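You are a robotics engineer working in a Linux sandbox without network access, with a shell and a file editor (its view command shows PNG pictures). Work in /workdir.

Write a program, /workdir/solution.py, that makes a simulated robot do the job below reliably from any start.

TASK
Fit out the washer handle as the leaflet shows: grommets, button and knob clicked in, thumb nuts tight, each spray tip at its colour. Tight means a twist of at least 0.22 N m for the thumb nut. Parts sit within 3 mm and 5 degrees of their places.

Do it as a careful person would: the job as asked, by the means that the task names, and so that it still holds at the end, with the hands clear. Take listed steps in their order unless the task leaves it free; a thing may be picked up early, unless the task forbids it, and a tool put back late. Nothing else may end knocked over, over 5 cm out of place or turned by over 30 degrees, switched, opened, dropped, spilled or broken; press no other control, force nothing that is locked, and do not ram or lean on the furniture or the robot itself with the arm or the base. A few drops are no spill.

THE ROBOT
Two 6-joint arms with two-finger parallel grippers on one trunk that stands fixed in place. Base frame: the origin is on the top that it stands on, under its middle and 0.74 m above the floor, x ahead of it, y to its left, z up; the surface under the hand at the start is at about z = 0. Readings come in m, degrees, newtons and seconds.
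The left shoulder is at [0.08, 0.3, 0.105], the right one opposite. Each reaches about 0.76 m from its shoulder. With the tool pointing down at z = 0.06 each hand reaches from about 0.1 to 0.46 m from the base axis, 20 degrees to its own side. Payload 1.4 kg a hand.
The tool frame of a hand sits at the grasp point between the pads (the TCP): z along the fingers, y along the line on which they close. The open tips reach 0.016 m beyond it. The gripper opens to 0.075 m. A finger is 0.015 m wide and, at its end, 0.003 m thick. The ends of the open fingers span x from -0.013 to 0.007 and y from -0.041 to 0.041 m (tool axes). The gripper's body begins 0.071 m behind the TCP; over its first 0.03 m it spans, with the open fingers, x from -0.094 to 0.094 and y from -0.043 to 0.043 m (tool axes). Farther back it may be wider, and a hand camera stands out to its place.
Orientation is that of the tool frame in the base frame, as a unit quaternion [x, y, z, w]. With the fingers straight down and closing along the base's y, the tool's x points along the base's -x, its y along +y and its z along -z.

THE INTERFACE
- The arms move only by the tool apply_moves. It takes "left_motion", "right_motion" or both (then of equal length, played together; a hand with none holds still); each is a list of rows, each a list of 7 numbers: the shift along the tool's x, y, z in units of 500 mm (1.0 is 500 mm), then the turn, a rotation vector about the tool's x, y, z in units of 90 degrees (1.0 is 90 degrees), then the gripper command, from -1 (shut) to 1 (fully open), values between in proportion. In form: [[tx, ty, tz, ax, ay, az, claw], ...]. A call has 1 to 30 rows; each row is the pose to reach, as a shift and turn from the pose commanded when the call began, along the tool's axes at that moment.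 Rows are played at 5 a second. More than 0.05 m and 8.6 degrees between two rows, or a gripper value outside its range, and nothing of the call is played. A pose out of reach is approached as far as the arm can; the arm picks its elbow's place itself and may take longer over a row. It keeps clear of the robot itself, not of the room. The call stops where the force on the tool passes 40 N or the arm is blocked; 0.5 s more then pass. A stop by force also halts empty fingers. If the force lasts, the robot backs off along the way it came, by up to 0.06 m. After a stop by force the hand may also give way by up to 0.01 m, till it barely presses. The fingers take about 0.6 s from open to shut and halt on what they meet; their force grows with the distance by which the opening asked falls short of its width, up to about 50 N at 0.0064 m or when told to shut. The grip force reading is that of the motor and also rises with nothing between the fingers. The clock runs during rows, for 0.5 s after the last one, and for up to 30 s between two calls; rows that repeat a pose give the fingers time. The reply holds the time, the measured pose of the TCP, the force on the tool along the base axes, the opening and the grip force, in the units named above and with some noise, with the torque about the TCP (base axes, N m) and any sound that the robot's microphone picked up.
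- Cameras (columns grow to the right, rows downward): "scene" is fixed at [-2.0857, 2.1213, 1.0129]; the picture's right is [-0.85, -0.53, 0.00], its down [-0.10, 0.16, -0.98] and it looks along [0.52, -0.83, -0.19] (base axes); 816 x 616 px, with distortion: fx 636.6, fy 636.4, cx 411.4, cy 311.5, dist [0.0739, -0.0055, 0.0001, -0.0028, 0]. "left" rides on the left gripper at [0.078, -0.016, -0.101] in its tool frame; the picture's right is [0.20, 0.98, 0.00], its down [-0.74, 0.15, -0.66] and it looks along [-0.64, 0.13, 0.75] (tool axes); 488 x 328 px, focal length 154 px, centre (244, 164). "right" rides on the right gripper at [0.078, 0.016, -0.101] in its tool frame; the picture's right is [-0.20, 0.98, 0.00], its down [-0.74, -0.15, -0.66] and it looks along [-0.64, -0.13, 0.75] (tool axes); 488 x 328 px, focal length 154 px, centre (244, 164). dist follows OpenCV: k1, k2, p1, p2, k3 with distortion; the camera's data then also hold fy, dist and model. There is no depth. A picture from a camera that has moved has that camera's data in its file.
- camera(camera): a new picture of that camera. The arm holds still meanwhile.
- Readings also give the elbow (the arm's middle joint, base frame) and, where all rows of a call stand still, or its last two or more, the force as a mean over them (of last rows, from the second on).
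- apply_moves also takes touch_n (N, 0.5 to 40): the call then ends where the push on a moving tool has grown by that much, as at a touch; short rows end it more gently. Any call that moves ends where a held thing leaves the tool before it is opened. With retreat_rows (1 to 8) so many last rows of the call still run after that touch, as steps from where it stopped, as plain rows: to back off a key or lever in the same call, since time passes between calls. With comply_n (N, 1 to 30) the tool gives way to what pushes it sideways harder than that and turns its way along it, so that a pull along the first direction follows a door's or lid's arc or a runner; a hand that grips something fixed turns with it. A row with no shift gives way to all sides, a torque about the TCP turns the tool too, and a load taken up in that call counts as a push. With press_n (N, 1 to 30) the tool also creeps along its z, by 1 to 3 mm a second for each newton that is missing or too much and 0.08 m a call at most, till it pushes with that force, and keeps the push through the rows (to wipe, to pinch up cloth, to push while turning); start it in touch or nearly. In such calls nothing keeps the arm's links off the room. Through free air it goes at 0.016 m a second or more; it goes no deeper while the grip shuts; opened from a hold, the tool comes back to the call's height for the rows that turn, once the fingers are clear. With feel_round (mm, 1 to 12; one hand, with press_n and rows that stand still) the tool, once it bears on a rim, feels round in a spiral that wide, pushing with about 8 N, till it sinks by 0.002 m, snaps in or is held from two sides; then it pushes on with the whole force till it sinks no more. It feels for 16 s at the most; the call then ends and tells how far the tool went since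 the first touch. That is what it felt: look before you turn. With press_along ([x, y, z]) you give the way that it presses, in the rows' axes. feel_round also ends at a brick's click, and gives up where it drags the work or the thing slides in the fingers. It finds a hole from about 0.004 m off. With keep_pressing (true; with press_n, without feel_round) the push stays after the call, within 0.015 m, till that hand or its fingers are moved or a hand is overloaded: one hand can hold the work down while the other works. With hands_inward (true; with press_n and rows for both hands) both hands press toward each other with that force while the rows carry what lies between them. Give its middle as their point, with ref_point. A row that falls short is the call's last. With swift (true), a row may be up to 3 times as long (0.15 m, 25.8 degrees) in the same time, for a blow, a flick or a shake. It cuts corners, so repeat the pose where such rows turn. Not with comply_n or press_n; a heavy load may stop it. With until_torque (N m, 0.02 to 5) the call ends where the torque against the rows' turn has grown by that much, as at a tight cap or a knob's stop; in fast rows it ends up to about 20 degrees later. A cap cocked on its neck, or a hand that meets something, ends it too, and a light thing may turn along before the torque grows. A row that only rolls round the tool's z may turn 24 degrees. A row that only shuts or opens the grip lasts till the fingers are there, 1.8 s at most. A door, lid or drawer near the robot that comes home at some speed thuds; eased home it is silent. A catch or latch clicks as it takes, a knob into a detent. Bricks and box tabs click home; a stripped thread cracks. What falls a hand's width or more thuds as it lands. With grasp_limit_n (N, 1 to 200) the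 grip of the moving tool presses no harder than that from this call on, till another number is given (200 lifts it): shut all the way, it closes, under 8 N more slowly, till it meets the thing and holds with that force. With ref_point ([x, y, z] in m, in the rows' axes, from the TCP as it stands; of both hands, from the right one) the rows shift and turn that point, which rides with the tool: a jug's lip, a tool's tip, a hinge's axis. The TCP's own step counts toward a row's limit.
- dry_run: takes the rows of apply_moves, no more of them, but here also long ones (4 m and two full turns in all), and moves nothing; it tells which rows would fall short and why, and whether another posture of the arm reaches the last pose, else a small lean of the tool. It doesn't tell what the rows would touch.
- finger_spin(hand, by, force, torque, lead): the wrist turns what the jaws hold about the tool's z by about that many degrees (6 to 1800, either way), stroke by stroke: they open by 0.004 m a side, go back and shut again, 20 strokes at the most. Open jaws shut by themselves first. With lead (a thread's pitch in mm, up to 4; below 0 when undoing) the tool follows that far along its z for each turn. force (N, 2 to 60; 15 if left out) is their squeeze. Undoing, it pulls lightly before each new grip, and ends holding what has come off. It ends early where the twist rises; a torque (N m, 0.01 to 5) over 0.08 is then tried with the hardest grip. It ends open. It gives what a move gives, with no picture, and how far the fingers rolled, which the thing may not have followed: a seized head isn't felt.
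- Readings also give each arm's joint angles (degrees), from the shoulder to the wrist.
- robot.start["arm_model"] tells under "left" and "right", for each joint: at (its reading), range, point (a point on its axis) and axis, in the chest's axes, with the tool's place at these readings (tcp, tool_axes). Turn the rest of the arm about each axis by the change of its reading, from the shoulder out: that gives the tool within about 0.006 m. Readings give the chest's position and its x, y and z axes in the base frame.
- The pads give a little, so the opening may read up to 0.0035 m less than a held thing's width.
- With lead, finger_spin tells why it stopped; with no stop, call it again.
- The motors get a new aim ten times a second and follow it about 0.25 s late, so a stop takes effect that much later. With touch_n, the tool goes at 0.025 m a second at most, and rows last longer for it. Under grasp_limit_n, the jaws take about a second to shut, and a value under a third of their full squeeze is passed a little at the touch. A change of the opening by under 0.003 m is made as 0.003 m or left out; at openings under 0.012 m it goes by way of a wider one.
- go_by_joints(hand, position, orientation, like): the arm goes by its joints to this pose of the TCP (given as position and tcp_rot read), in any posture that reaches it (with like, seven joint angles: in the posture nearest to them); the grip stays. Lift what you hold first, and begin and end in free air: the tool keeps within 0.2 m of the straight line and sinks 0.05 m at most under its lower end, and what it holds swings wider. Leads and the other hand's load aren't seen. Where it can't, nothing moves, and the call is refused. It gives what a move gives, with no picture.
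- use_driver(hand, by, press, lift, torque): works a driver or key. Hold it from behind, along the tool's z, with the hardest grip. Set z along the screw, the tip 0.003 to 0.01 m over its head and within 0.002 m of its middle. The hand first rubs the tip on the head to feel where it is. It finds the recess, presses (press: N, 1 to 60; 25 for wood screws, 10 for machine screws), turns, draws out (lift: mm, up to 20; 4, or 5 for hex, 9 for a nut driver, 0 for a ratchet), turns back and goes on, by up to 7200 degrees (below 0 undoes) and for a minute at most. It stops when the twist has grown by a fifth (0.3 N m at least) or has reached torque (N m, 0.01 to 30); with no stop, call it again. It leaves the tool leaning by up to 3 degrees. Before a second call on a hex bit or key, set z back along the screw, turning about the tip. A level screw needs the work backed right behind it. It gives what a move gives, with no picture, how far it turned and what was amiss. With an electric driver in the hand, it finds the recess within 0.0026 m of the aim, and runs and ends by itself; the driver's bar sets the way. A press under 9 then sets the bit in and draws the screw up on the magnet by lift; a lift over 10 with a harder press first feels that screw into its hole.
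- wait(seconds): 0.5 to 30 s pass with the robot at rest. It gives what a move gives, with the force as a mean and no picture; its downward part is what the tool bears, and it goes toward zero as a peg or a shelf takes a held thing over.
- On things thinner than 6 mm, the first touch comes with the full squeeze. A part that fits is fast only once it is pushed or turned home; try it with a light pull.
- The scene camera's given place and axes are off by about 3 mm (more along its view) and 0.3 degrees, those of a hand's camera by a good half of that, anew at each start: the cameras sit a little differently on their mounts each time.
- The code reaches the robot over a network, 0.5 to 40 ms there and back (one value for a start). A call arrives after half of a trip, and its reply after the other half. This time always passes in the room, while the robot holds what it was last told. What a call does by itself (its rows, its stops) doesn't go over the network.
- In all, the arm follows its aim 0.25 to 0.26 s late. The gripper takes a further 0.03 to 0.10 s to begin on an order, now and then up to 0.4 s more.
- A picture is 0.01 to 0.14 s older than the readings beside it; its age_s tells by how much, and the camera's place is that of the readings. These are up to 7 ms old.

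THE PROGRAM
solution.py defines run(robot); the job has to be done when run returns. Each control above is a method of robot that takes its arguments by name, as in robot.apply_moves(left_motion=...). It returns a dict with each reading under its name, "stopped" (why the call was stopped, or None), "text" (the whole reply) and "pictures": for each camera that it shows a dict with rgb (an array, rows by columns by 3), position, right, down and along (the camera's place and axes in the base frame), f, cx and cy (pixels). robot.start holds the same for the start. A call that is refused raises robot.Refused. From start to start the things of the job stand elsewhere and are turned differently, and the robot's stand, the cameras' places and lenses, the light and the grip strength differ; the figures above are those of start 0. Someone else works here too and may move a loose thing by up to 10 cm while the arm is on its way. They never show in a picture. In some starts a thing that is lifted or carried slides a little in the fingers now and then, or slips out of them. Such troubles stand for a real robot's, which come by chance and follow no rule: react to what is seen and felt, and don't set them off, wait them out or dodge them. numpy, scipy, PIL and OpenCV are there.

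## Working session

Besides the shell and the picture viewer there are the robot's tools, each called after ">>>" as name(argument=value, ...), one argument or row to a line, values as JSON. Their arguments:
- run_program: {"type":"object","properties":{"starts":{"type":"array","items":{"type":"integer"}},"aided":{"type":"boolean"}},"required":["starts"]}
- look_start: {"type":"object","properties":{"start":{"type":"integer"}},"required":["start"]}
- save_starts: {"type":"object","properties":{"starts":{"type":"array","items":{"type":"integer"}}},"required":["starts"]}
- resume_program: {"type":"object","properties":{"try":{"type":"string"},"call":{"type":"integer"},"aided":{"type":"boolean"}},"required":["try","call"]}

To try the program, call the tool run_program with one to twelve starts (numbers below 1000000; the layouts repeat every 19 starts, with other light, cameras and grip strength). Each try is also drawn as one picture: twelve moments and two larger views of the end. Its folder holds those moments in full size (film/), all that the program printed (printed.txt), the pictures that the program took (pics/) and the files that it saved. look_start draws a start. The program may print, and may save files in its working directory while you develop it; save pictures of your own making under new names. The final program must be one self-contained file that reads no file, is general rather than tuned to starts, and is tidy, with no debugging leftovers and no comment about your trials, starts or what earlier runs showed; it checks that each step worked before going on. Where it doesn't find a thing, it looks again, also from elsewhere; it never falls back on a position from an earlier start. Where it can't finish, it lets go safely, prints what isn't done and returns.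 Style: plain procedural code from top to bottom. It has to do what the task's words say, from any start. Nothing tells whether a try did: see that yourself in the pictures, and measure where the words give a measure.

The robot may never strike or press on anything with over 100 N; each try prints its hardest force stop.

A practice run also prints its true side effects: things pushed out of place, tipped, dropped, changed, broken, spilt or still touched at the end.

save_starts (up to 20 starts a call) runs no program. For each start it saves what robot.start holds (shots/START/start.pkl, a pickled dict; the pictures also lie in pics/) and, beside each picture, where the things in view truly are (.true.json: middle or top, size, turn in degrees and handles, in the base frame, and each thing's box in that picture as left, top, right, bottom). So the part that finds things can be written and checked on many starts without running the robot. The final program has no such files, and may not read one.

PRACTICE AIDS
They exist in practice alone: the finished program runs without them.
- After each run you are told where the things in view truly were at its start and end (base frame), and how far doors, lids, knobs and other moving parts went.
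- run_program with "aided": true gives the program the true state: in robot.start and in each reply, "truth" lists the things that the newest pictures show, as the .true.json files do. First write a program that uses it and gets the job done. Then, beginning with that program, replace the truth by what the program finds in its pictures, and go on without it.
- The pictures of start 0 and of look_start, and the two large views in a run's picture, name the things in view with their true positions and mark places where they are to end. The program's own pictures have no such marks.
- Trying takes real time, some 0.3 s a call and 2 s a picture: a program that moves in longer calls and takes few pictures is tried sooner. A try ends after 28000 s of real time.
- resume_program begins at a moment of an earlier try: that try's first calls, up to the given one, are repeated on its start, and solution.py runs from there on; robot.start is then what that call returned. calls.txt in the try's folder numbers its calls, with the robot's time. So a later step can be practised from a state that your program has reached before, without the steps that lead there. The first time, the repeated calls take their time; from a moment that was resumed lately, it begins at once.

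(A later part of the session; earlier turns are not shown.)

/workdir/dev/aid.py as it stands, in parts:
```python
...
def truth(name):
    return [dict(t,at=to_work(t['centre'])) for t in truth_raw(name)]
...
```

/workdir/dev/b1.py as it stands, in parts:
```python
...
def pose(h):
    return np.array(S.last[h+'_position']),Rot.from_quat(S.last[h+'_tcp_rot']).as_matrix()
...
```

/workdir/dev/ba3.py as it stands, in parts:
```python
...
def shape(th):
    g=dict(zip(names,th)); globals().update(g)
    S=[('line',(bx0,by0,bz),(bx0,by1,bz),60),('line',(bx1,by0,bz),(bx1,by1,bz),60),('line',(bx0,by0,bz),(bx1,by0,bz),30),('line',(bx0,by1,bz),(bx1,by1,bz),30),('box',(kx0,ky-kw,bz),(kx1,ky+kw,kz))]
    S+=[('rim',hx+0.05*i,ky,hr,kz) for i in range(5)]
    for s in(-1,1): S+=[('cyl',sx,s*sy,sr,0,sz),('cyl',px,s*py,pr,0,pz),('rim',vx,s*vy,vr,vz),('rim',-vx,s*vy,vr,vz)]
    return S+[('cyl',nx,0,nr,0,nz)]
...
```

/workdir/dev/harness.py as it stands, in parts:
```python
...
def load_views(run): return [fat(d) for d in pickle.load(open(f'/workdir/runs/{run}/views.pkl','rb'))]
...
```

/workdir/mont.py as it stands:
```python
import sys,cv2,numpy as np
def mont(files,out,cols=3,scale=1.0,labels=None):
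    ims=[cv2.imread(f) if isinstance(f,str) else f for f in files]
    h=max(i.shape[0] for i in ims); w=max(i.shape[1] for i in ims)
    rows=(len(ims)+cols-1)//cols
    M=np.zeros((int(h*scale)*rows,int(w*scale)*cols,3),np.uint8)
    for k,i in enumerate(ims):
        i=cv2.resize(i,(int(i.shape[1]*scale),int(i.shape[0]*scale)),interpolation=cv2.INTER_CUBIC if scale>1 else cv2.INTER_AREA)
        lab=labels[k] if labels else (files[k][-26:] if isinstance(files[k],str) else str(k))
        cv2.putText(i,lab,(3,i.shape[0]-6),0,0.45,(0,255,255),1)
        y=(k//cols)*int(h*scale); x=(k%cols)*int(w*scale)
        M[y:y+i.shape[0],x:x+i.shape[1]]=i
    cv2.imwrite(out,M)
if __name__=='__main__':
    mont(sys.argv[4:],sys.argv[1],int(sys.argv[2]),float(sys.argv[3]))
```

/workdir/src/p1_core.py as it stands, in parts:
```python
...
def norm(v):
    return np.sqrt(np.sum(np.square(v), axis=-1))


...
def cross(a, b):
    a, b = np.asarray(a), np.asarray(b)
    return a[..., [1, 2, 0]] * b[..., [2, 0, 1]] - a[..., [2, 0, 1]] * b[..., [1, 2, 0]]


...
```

View /tmp/m.png

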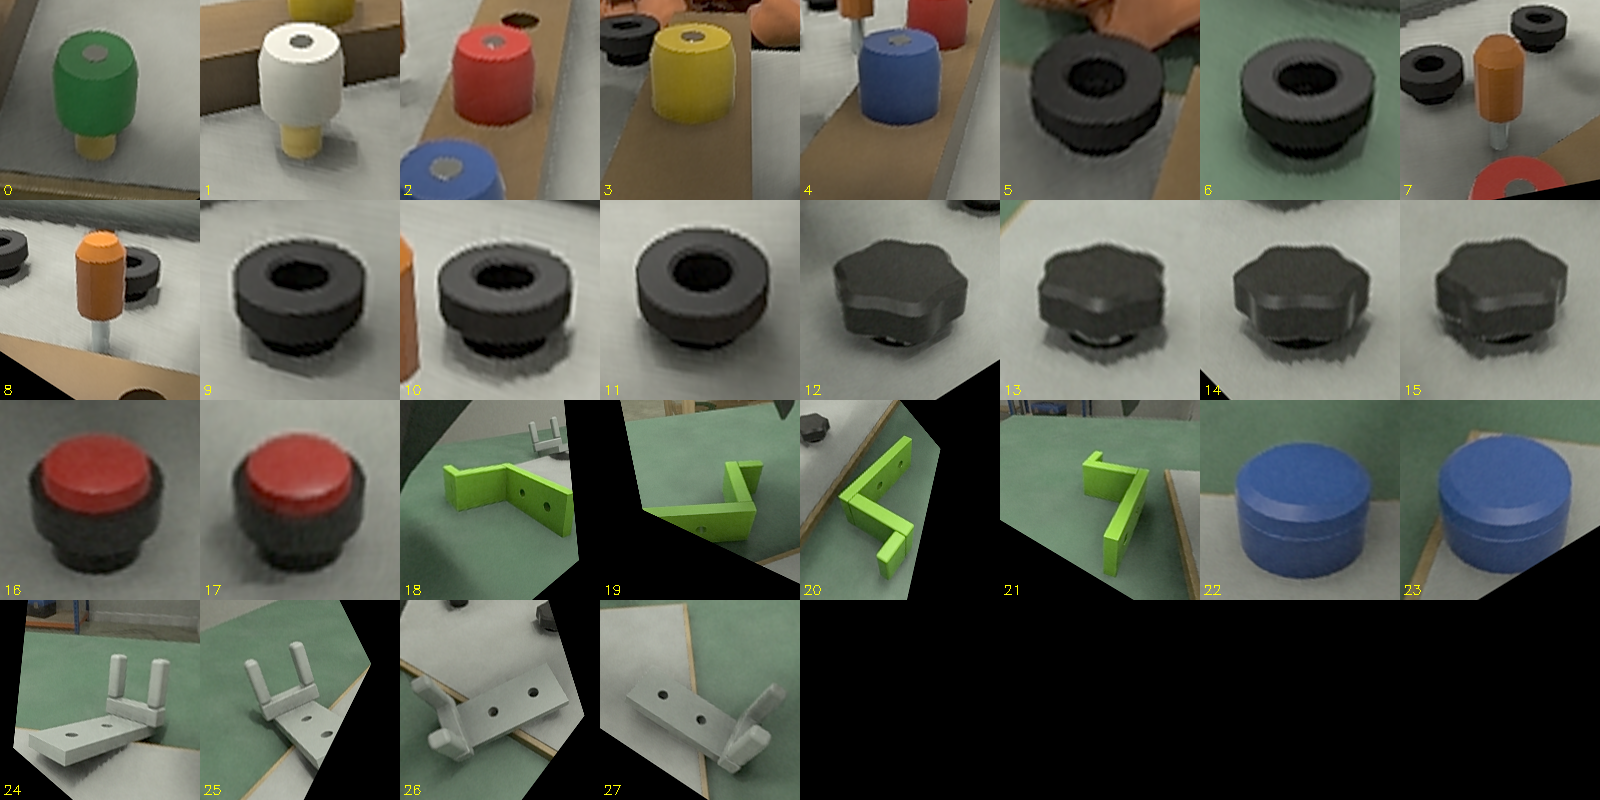

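View /tmp/m2.png

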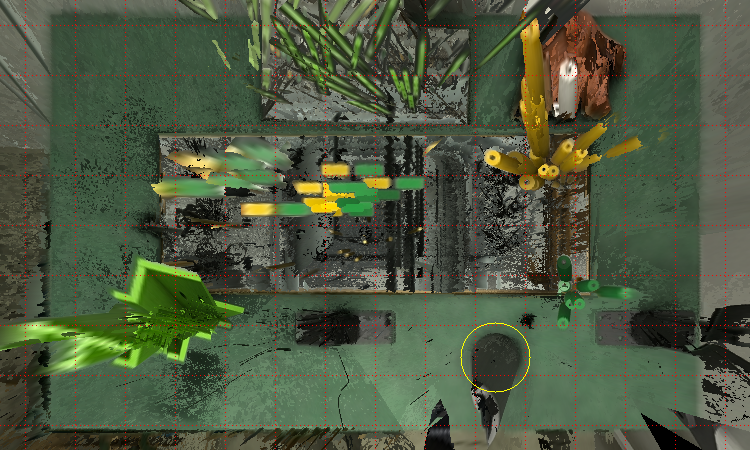

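>>> run_program(
  starts=[1,4,6,7,8,10,13,14,16,17],
  aided=true,
)

```text
start 1: the program ran to its end; ended at 205 s after 116 calls; force stops 0; side effects: none; picture: runs/013_start1/film.png
truly, at the start (base frame, m): washer handle middle [0.339, 0.09, 0.037], turned -90.0 degrees; spray tip middle [0.325, -0.296, 0.029], turned -104.0 degrees; spray tip middle [0.408, -0.229, 0.033], turned 10.0 degrees; spray tip middle [0.131, -0.238, 0.017], turned 179.0 degrees; spray tip middle [0.36, -0.25, 0.033], turned -90.0 degrees; spray tip middle [0.262, -0.229, 0.033], turned -50.0 degrees; hose hook middle [0.152, 0.416, 0.035], turned 71.0 degrees; gun holder middle [0.383, 0.35, 0.038], turned -90.0 degrees; tip cleaner middle [0.393, -0.295, 0.033], turned 14.0 degrees; grommet middle [0.219, -0.145, 0.02], turned -176.0 degrees; grommet middle [0.308, -0.211, 0.02], turned -176.0 degrees; grommet middle [0.335, -0.17, 0.02], turned -90.0 degrees; grommet middle [0.395, -0.17, 0.02], turned -90.0 degrees; grommet middle [0.438, -0.173, 0.02], turned -15.0 degrees; thumb nut middle [0.26, 0.511, 0.021], turned 60.0 degrees; thumb nut middle [0.301, 0.44, 0.021], turned -27.0 degrees
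truly, at the end (base frame, m): washer handle middle [0.339, 0.09, 0.037], turned -90.0 degrees; spray tip middle [0.325, -0.296, 0.029], turned -104.0 degrees; spray tip middle [0.408, -0.229, 0.033], turned 10.0 degrees; spray tip middle [0.131, -0.238, 0.017], turned 179.0 degrees; spray tip middle [0.36, -0.25, 0.033], turned -90.0 degrees; spray tip middle [0.262, -0.229, 0.033], turned -50.0 degrees; hose hook middle [0.152, 0.416, 0.035], turned 71.0 degrees; gun holder middle [0.383, 0.35, 0.038], turned -90.0 degrees; tip cleaner middle [0.393, -0.295, 0.033], turned 14.0 degrees; grommet middle [0.219, -0.145, 0.02], turned -176.0 degrees; grommet middle [0.308, -0.211, 0.02], turned -176.0 degrees; grommet middle [0.335, -0.17, 0.02], turned -90.0 degrees; grommet middle [0.395, -0.17, 0.02], turned -90.0 degrees; grommet middle [0.438, -0.173, 0.02], turned -15.0 degrees; thumb nut middle [0.26, 0.511, 0.021], turned 60.0 degrees; thumb nut middle [0.301, 0.44, 0.021], turned -27.0 degrees
16 parts; views 10 17 24 unfit 1 114
unfit 12 48
cpu 6.3

start 4: the program ran to its end; ended at 220 s after 123 calls; force stops 0; side effects: none; picture: runs/013_start4/film.png
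truly, at the start (base frame, m): washer handle middle [0.339, 0.14, 0.037], turned -90.0 degrees; spray tip middle [0.336, -0.238, 0.029], turned -67.0 degrees; spray tip middle [0.382, -0.234, 0.029], turned -3.0 degrees; spray tip middle [0.365, -0.173, 0.029], turned 71.0 degrees; spray tip middle [0.26, -0.2, 0.033], turned -90.0 degrees; hose hook middle [0.232, 0.433, 0.04], turned 103.0 degrees; gun holder middle [0.443, 0.387, 0.038], turned -89.0 degrees; tip cleaner middle [0.439, -0.268, 0.033], turned -172.0 degrees; grommet middle [0.275, -0.12, 0.02], turned -90.0 degrees; grommet middle [0.335, -0.12, 0.02], turned -90.0 degrees; grommet middle [0.4, -0.094, 0.02], turned 92.0 degrees; grommet middle [0.446, -0.144, 0.02], turned -160.0 degrees; thumb nut middle [0.274, 0.527, 0.021], turned -164.0 degrees; thumb nut middle [0.339, 0.504, 0.021], turned 22.0 degrees; stop button middle [0.361, 0.589, 0.013], turned -127.0 degrees; soap knob middle [0.493, 0.528, 0.021], turned 146.0 degrees
truly, at the end (base frame, m): washer handle middle [0.339, 0.14, 0.037], turned -90.0 degrees; spray tip middle [0.336, -0.238, 0.029], turned -67.0 degrees; spray tip middle [0.382, -0.234, 0.029], turned -3.0 degrees; spray tip middle [0.365, -0.173, 0.029], turned 71.0 degrees; spray tip middle [0.26, -0.2, 0.033], turned -90.0 degrees; hose hook middle [0.232, 0.433, 0.04], turned 103.0 degrees; gun holder middle [0.443, 0.387, 0.038], turned -89.0 degrees; tip cleaner middle [0.439, -0.268, 0.033], turned -172.0 degrees; grommet middle [0.275, -0.12, 0.02], turned -90.0 degrees; grommet middle [0.406, -0.16, 0.02], turned 94.0 degrees; grommet middle [0.446, -0.144, 0.02], turned -160.0 degrees; thumb nut middle [0.274, 0.527, 0.021], turned -164.0 degrees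; thumb nut middle [0.339, 0.504, 0.021], turned 22.0 degrees; stop button middle [0.361, 0.589, 0.013], turned -127.0 degrees; soap knob middle [0.493, 0.528, 0.021], turned 146.0 degrees; blue tray middle [0.195, 0.58, -0.196], turned -90.0 degrees
17 parts; views 10 17 25 unfit 1 132
unfit 14 51
cpu 6.3

start 6: the program ran to its end; ended at 217 s after 119 calls; force stops 0; side effects: none; picture: runs/013_start6/film.png
truly, at the start (base frame, m): washer handle middle [0.339, 0.09, 0.037], turned -90.0 degrees; spray tip middle [0.332, -0.291, 0.029], turned -64.0 degrees; spray tip middle [0.396, -0.296, 0.029], turned -59.0 degrees; spray tip middle [0.163, -0.288, 0.017], turned -66.0 degrees; spray tip middle [0.36, -0.25, 0.033], turned -90.0 degrees; hose hook middle [0.289, 0.507, 0.04], turned 62.0 degrees; gun holder middle [0.487, 0.506, 0.038], turned 95.0 degrees; tip cleaner middle [0.467, -0.332, 0.019], turned 9.0 degrees; grommet middle [0.15, -0.23, 0.008], turned -50.0 degrees; grommet middle [0.335, -0.17, 0.02], turned -90.0 degrees; grommet middle [0.395, -0.17, 0.02], turned -90.0 degrees; grommet middle [0.479, -0.169, 0.02], turned -143.0 degrees; thumb nut middle [0.212, 0.378, 0.021], turned 162.0 degrees; thumb nut middle [0.31, 0.41, 0.021], turned 25.0 degrees; stop button middle [0.378, 0.433, 0.024], turned -116.0 degrees; soap knob middle [0.442, 0.331, 0.021], turned -91.0 degrees
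truly, at the end (base frame, m): washer handle middle [0.339, 0.09, 0.037], turned -90.0 degrees; spray tip middle [0.332, -0.291, 0.029], turned -64.0 degrees; spray tip middle [0.396, -0.296, 0.029], turned -59.0 degrees; spray tip middle [0.163, -0.288, 0.017], turned -66.0 degrees; spray tip middle [0.36, -0.25, 0.033], turned -90.0 degrees; hose hook middle [0.289, 0.507, 0.04], turned 62.0 degrees; gun holder middle [0.487, 0.506, 0.038], turned 95.0 degrees; tip cleaner middle [0.462, -0.302, 0.02], turned 12.0 degrees; grommet middle [0.15, -0.23, 0.008], turned -50.0 degrees; thumb nut middle [0.212, 0.378, 0.021], turned 162.0 degrees; thumb nut middle [0.31, 0.41, 0.021], turned 25.0 degrees; stop button middle [0.378, 0.433, 0.024], turned -116.0 degrees; soap knob middle [0.442, 0.331, 0.021], turned -91.0 degrees; blue tray middle [0.195, 0.53, -0.196], turned -90.0 degrees; folded orange t-shirt middle [0.193, -0.321, -0.17], turned -179.0 degrees; folded orange t-shirt middle [0.198, -0.315, -0.189], turned 179.0 degrees
17 parts; views 10 16 23 unfit 2 118
unfit 15 49
cpu 6.6

start 7: the program ran to its end; ended at 220 s after 125 calls; force stops 0; side effects: none; picture: runs/013_start7/film.png
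truly, at the start (base frame, m): washer handle middle [0.339, 0.09, 0.037], turned -90.0 degrees; spray tip middle [0.302, -0.21, 0.029], turned -11.0 degrees; spray tip middle [0.382, -0.22, 0.029], turned -49.0 degrees; spray tip middle [0.161, -0.261, 0.017], turned 5.0 degrees; spray tip middle [0.34, -0.295, 0.029], turned 10.0 degrees; hose hook middle [0.204, 0.39, 0.04], turned -99.0 degrees; gun holder middle [0.368, 0.52, 0.038], turned 177.0 degrees; tip cleaner middle [0.406, -0.308, 0.033], turned -125.0 degrees; grommet middle [0.335, -0.17, 0.02], turned -90.0 degrees; grommet middle [0.392, -0.144, 0.02], turned -4.0 degrees; grommet middle [0.455, -0.17, 0.02], turned -90.0 degrees; thumb nut middle [0.212, 0.46, 0.021], turned -156.0 degrees; thumb nut middle [0.294, 0.537, 0.016], turned 178.0 degrees; stop button middle [0.326, 0.422, 0.024], turned 103.0 degrees; soap knob middle [0.418, 0.333, 0.021], turned 37.0 degrees; orange t-shirt middle [0.616, -0.284, 0.046], its own corners (two of the hem, then the upper outer ends) [[0.518, -0.241, 0.002], [0.55, -0.26, 0.001], [0.52, -0.324, 0.03], [0.52, -0.309, 0.004]], the middle of its top edge [0.675, -0.305, 0.079], 12% lying open
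truly, at the end (base frame, m): washer handle middle [0.339, 0.09, 0.037], turned -90.0 degrees; spray tip middle [0.302, -0.21, 0.029], turned -11.0 degrees; spray tip middle [0.382, -0.22, 0.029], turned -49.0 degrees; spray tip middle [0.161, -0.261, 0.017], turned 5.0 degrees; spray tip middle [0.34, -0.295, 0.029], turned 10.0 degrees; hose hook middle [0.204, 0.39, 0.04], turned -99.0 degrees; gun holder middle [0.368, 0.52, 0.038], turned 177.0 degrees; tip cleaner middle [0.406, -0.308, 0.033], turned -125.0 degrees; thumb nut middle [0.212, 0.46, 0.021], turned -156.0 degrees; thumb nut middle [0.294, 0.537, 0.016], turned 178.0 degrees; stop button middle [0.326, 0.422, 0.024], turned 103.0 degrees; blue tray middle [0.195, 0.53, -0.196], turned -90.0 degrees; folded orange t-shirt middle [0.193, -0.321, -0.17], turned -179.0 degrees; folded orange t-shirt middle [0.198, -0.315, -0.189], turned 179.0 degrees
17 parts; views 10 17 24 unfit 2 124
unfit 12 50
cpu 8.0

start 8: the program ran to its end; ended at 222 s after 125 calls; force stops 0; side effects: none; picture: runs/013_start8/film.png
truly, at the start (base frame, m): washer handle middle [0.337, 0.095, 0.037], turned -89.0 degrees; spray tip middle [0.318, -0.282, 0.029], turned -22.0 degrees; spray tip middle [0.447, -0.292, 0.029], turned 158.0 degrees; spray tip middle [0.213, -0.294, 0.029], turned 150.0 degrees; spray tip middle [0.361, -0.224, 0.033], turned -26.0 degrees; spray tip middle [0.262, -0.246, 0.033], turned -89.0 degrees; hose hook middle [0.269, 0.351, 0.04], turned -92.0 degrees; gun holder middle [0.486, 0.394, 0.038], turned 3.0 degrees; tip cleaner middle [0.413, -0.342, 0.021], turned 116.0 degrees; grommet middle [0.158, -0.174, 0.011], turned -147.0 degrees; grommet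 middle [0.267, -0.163, 0.02], turned -179.0 degrees; grommet middle [0.369, -0.184, 0.02], turned 175.0 degrees; grommet middle [0.419, -0.203, 0.02], turned -90.0 degrees; grommet middle [0.486, -0.154, 0.02], turned -159.0 degrees; thumb nut middle [0.151, 0.436, 0.009], turned 45.0 degrees; thumb nut middle [0.299, 0.466, 0.021], turned 128.0 degrees
truly, at the end (base frame, m): washer handle middle [0.337, 0.095, 0.037], turned -89.0 degrees; spray tip middle [0.318, -0.282, 0.029], turned -22.0 degrees; spray tip middle [0.447, -0.292, 0.029], turned 158.0 degrees; spray tip middle [0.213, -0.294, 0.029], turned 150.0 degrees; spray tip middle [0.361, -0.224, 0.033], turned -26.0 degrees; spray tip middle [0.262, -0.246, 0.033], turned -89.0 degrees; hose hook middle [0.269, 0.351, 0.04], turned -92.0 degrees; gun holder middle [0.486, 0.394, 0.038], turned 3.0 degrees; tip cleaner middle [0.413, -0.342, 0.021], turned 116.0 degrees; grommet middle [0.158, -0.174, 0.011], turned -147.0 degrees; grommet middle [0.267, -0.163, 0.02], turned -179.0 degrees; grommet middle [0.369, -0.184, 0.02], turned 175.0 degrees; grommet middle [0.419, -0.203, 0.02], turned -90.0 degrees; grommet middle [0.486, -0.154, 0.02], turned -159.0 degrees; thumb nut middle [0.375, 0.445, 0.021], turned 118.0 degrees; stop button middle [0.354, 0.511, 0.024], turned -94.0 degrees
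17 parts; views 10 17 24 unfit 0 124
unfit 9 51
cpu 6.7

start 10: the program ran to its end; ended at 203 s after 120 calls; force stops 0; side effects: none; picture: runs/013_start10/film.png
truly, at the start (base frame, m): washer handle middle [0.339, 0.19, 0.037], turned -90.0 degrees; spray tip middle [0.418, -0.195, 0.029], turned 166.0 degrees; spray tip middle [0.36, -0.15, 0.033], turned -90.0 degrees; hose hook middle [0.105, 0.487, 0.028], turned -89.0 degrees; gun holder middle [0.416, 0.47, 0.038], turned 86.0 degrees; tip cleaner middle [0.389, -0.245, 0.021], turned -57.0 degrees; grommet middle [0.335, -0.07, 0.02], turned -90.0 degrees; grommet middle [0.395, -0.07, 0.02], turned -90.0 degrees; grommet middle [0.474, -0.047, 0.02], turned 5.0 degrees; thumb nut middle [0.205, 0.573, 0.021], turned -38.0 degrees; thumb nut middle [0.318, 0.581, 0.021], turned -173.0 degrees; stop button middle [0.402, 0.632, 0.013], turned 53.0 degrees; soap knob middle [0.504, 0.508, 0.016], turned 30.0 degrees; handle board middle [0.335, 0.19, 0.016], turned -90.0 degrees; handle panel leaflet middle [0.615, 0.19, 0.133], turned -90.0 degrees; orange t-shirt middle [0.616, -0.184, 0.046], its own corners (two of the hem, then the upper outer ends) [[0.518, -0.141, 0.002], [0.55, -0.16, 0.001], [0.52, -0.224, 0.03], [0.52, -0.209, 0.004]], the middle of its top edge [0.675, -0.205, 0.079], 12% lying open
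truly, at the end (base frame, m): washer handle middle [0.339, 0.19, 0.037], turned -90.0 degrees; hose hook middle [0.105, 0.487, 0.028], turned -89.0 degrees; gun holder middle [0.416, 0.47, 0.038], turned 86.0 degrees; tip cleaner middle [0.389, -0.245, 0.021], turned -57.0 degrees; thumb nut middle [0.205, 0.573, 0.021], turned -38.0 degrees; thumb nut middle [0.318, 0.581, 0.021], turned -173.0 degrees; stop button middle [0.402, 0.632, 0.013], turned 53.0 degrees; blue tray middle [0.195, 0.63, -0.196], turned -90.0 degrees
17 parts; views 10 17 23 unfit 0 104
unfit 16 51
cpu 6.2

start 13: the program ran to its end; ended at 205 s after 115 calls; force stops 0; side effects: none; picture: runs/013_start13/film.png
truly, at the start (base frame, m): washer handle middle [0.339, 0.19, 0.037], turned -90.0 degrees; spray tip middle [0.345, -0.197, 0.029], turned -119.0 degrees; spray tip middle [0.41, -0.15, 0.033], turned -90.0 degrees; spray tip middle [0.382, -0.196, 0.029], turned -2.0 degrees; hose hook middle [0.252, 0.452, 0.04], turned 88.0 degrees; gun holder middle [0.468, 0.61, 0.038], turned 83.0 degrees; tip cleaner middle [0.484, -0.178, 0.033], turned -169.0 degrees; grommet middle [0.335, -0.07, 0.02], turned -90.0 degrees; grommet middle [0.409, -0.055, 0.02], turned 134.0 degrees; grommet middle [0.455, -0.07, 0.02], turned -90.0 degrees; thumb nut middle [0.222, 0.596, 0.021], turned -92.0 degrees; thumb nut middle [0.304, 0.589, 0.021], turned 118.0 degrees; stop button middle [0.351, 0.658, 0.012], turned 129.0 degrees; soap knob middle [0.489, 0.515, 0.021], turned -167.0 degrees; handle board middle [0.335, 0.19, 0.016], turned -90.0 degrees; handle panel leaflet middle [0.615, 0.201, 0.133], turned -89.0 degrees
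truly, at the end (base frame, m): washer handle middle [0.339, 0.19, 0.037], turned -90.0 degrees; spray tip middle [0.345, -0.197, 0.029], turned -119.0 degrees; spray tip middle [0.382, -0.196, 0.029], turned -2.0 degrees; hose hook middle [0.252, 0.452, 0.04], turned 88.0 degrees; thumb nut middle [0.222, 0.596, 0.021], turned -92.0 degrees; thumb nut middle [0.304, 0.589, 0.021], turned 118.0 degrees; stop button middle [0.351, 0.658, 0.012], turned 129.0 degrees; soap knob middle [0.489, 0.515, 0.021], turned -167.0 degrees; blue tray middle [0.195, 0.63, -0.196], turned -90.0 degrees; folded orange t-shirt middle [0.193, -0.221, -0.17], turned -179.0 degrees
17 parts; views 10 17 24 unfit 2 112
unfit 17 50
cpu 6.1

start 14: the program ran to its end; ended at 217 s after 123 calls; force stops 0; side effects: none; picture: runs/013_start14/film.png
truly, at the start (base frame, m): washer handle middle [0.339, 0.04, 0.037], turned -90.0 degrees; spray tip middle [0.301, -0.266, 0.029], turned 60.0 degrees; spray tip middle [0.417, -0.347, 0.029], turned 87.0 degrees; spray tip middle [0.352, -0.344, 0.029], turned 64.0 degrees; hose hook middle [0.196, 0.305, 0.04], turned 103.0 degrees; gun holder middle [0.3, 0.434, 0.038], turned 90.0 degrees; tip cleaner middle [0.365, -0.389, 0.033], turned 11.0 degrees; grommet middle [0.275, -0.22, 0.02], turned -90.0 degrees; grommet middle [0.352, -0.214, 0.02], turned -90.0 degrees; grommet middle [0.412, -0.241, 0.02], turned -159.0 degrees; grommet middle [0.485, -0.242, 0.02], turned 42.0 degrees; thumb nut middle [0.187, 0.406, 0.021], turned 176.0 degrees; thumb nut middle [0.29, 0.38, 0.021], turned -90.0 degrees; stop button middle [0.377, 0.428, 0.024], turned 119.0 degrees; soap knob middle [0.537, 0.314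, 0.009], turned -140.0 degrees; orange t-shirt middle [0.616, -0.334, 0.046], its own corners (two of the hem, then the upper outer ends) [[0.518, -0.291, 0.002], [0.55, -0.31, 0.001], [0.52, -0.374, 0.03], [0.52, -0.359, 0.004]], the middle of its top edge [0.675, -0.355, 0.079], 12% lying open
truly, at the end (base frame, m): washer handle middle [0.339, 0.04, 0.037], turned -90.0 degrees; spray tip middle [0.301, -0.266, 0.029], turned 60.0 degrees; spray tip middle [0.417, -0.347, 0.029], turned 87.0 degrees; spray tip middle [0.352, -0.344, 0.029], turned 64.0 degrees; hose hook middle [0.196, 0.305, 0.04], turned 103.0 degrees; gun holder middle [0.3, 0.434, 0.038], turned 90.0 degrees; tip cleaner middle [0.365, -0.389, 0.033], turned 11.0 degrees; grommet middle [0.275, -0.22, 0.02], turned -90.0 degrees; grommet middle [0.352, -0.214, 0.02], turned -90.0 degrees; grommet middle [0.412, -0.241, 0.02], turned -159.0 degrees; grommet middle [0.485, -0.242, 0.02], turned 42.0 degrees; thumb nut middle [0.187, 0.406, 0.021], turned 176.0 degrees; thumb nut middle [0.29, 0.38, 0.021], turned -90.0 degrees; stop button middle [0.377, 0.428, 0.024], turned 119.0 degrees; soap knob middle [0.537, 0.314, 0.009], turned -140.0 degrees; blue tray middle [0.195, 0.48, -0.196], turned -90.0 degrees
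17 parts; views 10 17 25 unfit 1 118
unfit 14 51
cpu 6.4

start 16: the program ran to its end; ended at 222 s after 120 calls; force stops 0; side effects: none; picture: runs/013_start16/film.png
truly, at the start (base frame, m): washer handle middle [0.339, 0.09, 0.037], turned -90.0 degrees; spray tip middle [0.316, -0.28, 0.029], turned 70.0 degrees; spray tip middle [0.41, -0.25, 0.033], turned -90.0 degrees; spray tip middle [0.124, -0.25, 0.017], turned 75.0 degrees; spray tip middle [0.36, -0.25, 0.033], turned -90.0 degrees; spray tip middle [0.26, -0.25, 0.033], turned -90.0 degrees; hose hook middle [0.152, 0.487, 0.028], turned 0.0 degrees; gun holder middle [0.383, 0.35, 0.038], turned -90.0 degrees; tip cleaner middle [0.347, -0.215, 0.033], turned -2.0 degrees; grommet middle [0.147, -0.125, 0.008], turned 152.0 degrees; grommet middle [0.278, -0.191, 0.02], turned -149.0 degrees; grommet middle [0.335, -0.17, 0.02], turned -90.0 degrees; grommet middle [0.422, -0.195, 0.02], turned -179.0 degrees; grommet middle [0.473, -0.177, 0.02], turned 138.0 degrees; thumb nut middle [0.29, 0.43, 0.021], turned -90.0 degrees; stop button middle [0.318, 0.495, 0.024], turned 133.0 degrees
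truly, at the end (base frame, m): washer handle middle [0.339, 0.09, 0.037], turned -90.0 degrees; spray tip middle [0.316, -0.28, 0.029], turned 70.0 degrees; spray tip middle [0.41, -0.25, 0.033], turned -90.0 degrees; spray tip middle [0.124, -0.25, 0.017], turned 75.0 degrees; spray tip middle [0.36, -0.25, 0.033], turned -90.0 degrees; spray tip middle [0.26, -0.25, 0.033], turned -90.0 degrees; hose hook middle [0.152, 0.487, 0.028], turned 0.0 degrees; gun holder middle [0.383, 0.35, 0.038], turned -90.0 degrees; tip cleaner middle [0.347, -0.215, 0.033], turned -2.0 degrees; grommet middle [0.147, -0.125, 0.008], turned 152.0 degrees; grommet middle [0.278, -0.191, 0.02], turned -149.0 degrees; grommet middle [0.335, -0.17, 0.02], turned -90.0 degrees; grommet middle [0.422, -0.195, 0.02], turned -179.0 degrees; grommet middle [0.473, -0.177, 0.02], turned 138.0 degrees; thumb nut middle [0.29, 0.43, 0.021], turned -90.0 degrees; stop button middle [0.318, 0.495, 0.024], turned 133.0 degrees
17 parts; views 10 17 24 unfit 0 134
no travel tip cleaner None
no travel grommet None
no travel grommet None
no travel grommet None
no travel grommet None
no travel grommet None
unfit 13 45
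cpu 8.2

start 17: the program ran to its end; ended at 223 s after 124 calls; force stops 0; side effects: none; picture: runs/013_start17/film.png
truly, at the start (base frame, m): washer handle middle [0.339, 0.09, 0.037], turned -90.0 degrees; spray tip middle [0.332, -0.293, 0.023], turned -179.0 degrees; spray tip middle [0.423, -0.279, 0.029], turned -74.0 degrees; spray tip middle [0.376, -0.293, 0.029], turned -41.0 degrees; hose hook middle [0.202, 0.484, 0.04], turned -95.0 degrees; gun holder middle [0.437, 0.411, 0.038], turned -30.0 degrees; grommet middle [0.361, -0.219, 0.02], turned -80.0 degrees; grommet middle [0.387, -0.162, 0.02], turned 75.0 degrees; grommet middle [0.455, -0.17, 0.02], turned -90.0 degrees; thumb nut middle [0.19, 0.372, 0.021], turned -29.0 degrees; thumb nut middle [0.29, 0.43, 0.021], turned -90.0 degrees; stop button middle [0.34, 0.44, 0.024], turned -55.0 degrees; soap knob middle [0.4, 0.509, 0.021], turned -159.0 degrees; orange t-shirt middle [0.616, -0.284, 0.046], its own corners (two of the hem, then the upper outer ends) [[0.518, -0.241, 0.002], [0.55, -0.26, 0.001], [0.52, -0.324, 0.03], [0.52, -0.309, 0.004]], the middle of its top edge [0.675, -0.305, 0.079], 12% lying open; handle board middle [0.335, 0.09, 0.016], turned -90.0 degrees; handle panel leaflet middle [0.617, 0.105, 0.133], turned -90.0 degrees
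truly, at the end (base frame, m): washer handle middle [0.339, 0.09, 0.037], turned -90.0 degrees; spray tip middle [0.332, -0.293, 0.023], turned -179.0 degrees; spray tip middle [0.423, -0.279, 0.029], turned -74.0 degrees; spray tip middle [0.376, -0.293, 0.029], turned -41.0 degrees; hose hook middle [0.202, 0.484, 0.04], turned -95.0 degrees; gun holder middle [0.437, 0.411, 0.038], turned -30.0 degrees; thumb nut middle [0.19, 0.372, 0.021], turned -29.0 degrees; stop button middle [0.34, 0.44, 0.024], turned -55.0 degrees; soap knob middle [0.4, 0.509, 0.021], turned -159.0 degrees; blue tray middle [0.195, 0.53, -0.196], turned -90.0 degrees; handle panel leaflet middle [0.617, 0.105, 0.133], turned -90.0 degrees
17 parts; views 10 17 24 unfit 1 124
unfit 14 51
cpu 6.3
```

```bash
cd /workdir/dev; cat >> harness.py <<'E'
def crop(v,c,half,n=200,gamma=0.7):
    z=c-v.pose[:3,3]; z=z/np.linalg.norm(z); x=np.cross(z,[0,0,1.]); x/=np.linalg.norm(x); y=np.cross(z,x); a=np.linspace(-half,half,n)
    Q=(c+a[None,:,None]*x+a[:,None,None]*y-v.pose[:3,3])@v.pose[:3,:3]; p=(Q[...,:2]/np.maximum(Q[...,2:],1e-3)*v.f+v.centre).astype('f4')
    im=np.clip(cv2.remap(v.image,p[...,0],p[...,1],cv2.INTER_CUBIC),0,255)
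    im=(255*(im[...,::-1]/255)**gamma).astype('u1').copy()
    def pix(P):
        d=P[:,:3]-v.pose[:3,3]; d=d*(np.linalg.norm(c-v.pose[:3,3])/(d@z))[:,None]
        return ((np.c_[d@x,d@y]+half)/(2*half)*(n-1)).round().astype(int)
    return im,pix
def dots(im,p,col=(255,0,255)):
    for x,y in p:
        if 0<=x<im.shape[1]-1 and 0<=y<im.shape[0]-1: im[y:y+2,x:x+2]=col
    return im
RUNS=['012_start0']+['013_start%d'%s for s in (1,4,6,7,8,10,13,14,16,17)]
E
cat > t1.py <<'E'
from harness import *
from collections import Counter
ims=[];lab=[];B=[];bl=[]
for r in RUNS:
    V=load_views(r); T=pickle.load(open(f'/workdir/runs/{r}/truth.pkl','rb'))
    if len(T)!=17: print(r,Counter(t['name'] for t in T))
    print(r,[(t['name'],t['tilt'],t['at'].round(3).tolist()) for t in T if t['tilt']>4])
    seen=Counter()
    for v in V:
        t=getattr(v,'target',None)
        if not t: continue
        seen[t['name']]+=t['tilt']>12
        if t['name'] in('hose hook','gun holder'):
            if t['tilt']<3: B.append(crop(v,t['at'],0.062,265)[0]); bl.append(r[9:])
        elif t['tilt']>12 and seen[t['name']]<=3: ims.append(crop(v,t['at'],max(t['size'])*0.72,176)[0]); lab.append(r[9:])
mont(ims,'/tmp/m.png',9,1,lab); mont(B[:18],'/tmp/m2.png',6,1,bl)
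E
python t1.py
```

```text
012_start0 [('hose hook', 90, [-0.195, 0.361, 0.016]), ('gun holder', 21, [-0.019, 0.431, 0.039])]
013_start1 Counter({'spray tip': 5, 'grommet': 5, 'thumb nut': 2, 'hose hook': 1, 'gun holder': 1, 'tip cleaner': 1, 'stop button': 1})
013_start1 [('hose hook', 16, [-0.163, 0.326, 0.035])]
013_start4 [('stop button', 69, [0.046, 0.449, 0.013])]
013_start6 [('tip cleaner', 90, [0.152, -0.422, 0.019])]
013_start7 [('thumb nut', 90, [-0.021, 0.447, 0.016])]
013_start8 [('grommet', 60, [-0.16, -0.266, 0.011])]
013_start10 [('stop button', 70, [0.087, 0.442, 0.013]), ('soap knob', 41, [0.189, 0.318, 0.016])]
013_start13 [('stop button', 180, [0.036, 0.468, 0.012])]
013_start14 [('soap knob', 180, [0.222, 0.274, 0.009])]
013_start16 [('spray tip', 180, [-0.191, -0.34, 0.017])]
013_start17 [('spray tip', 90, [0.017, -0.383, 0.023])]
```

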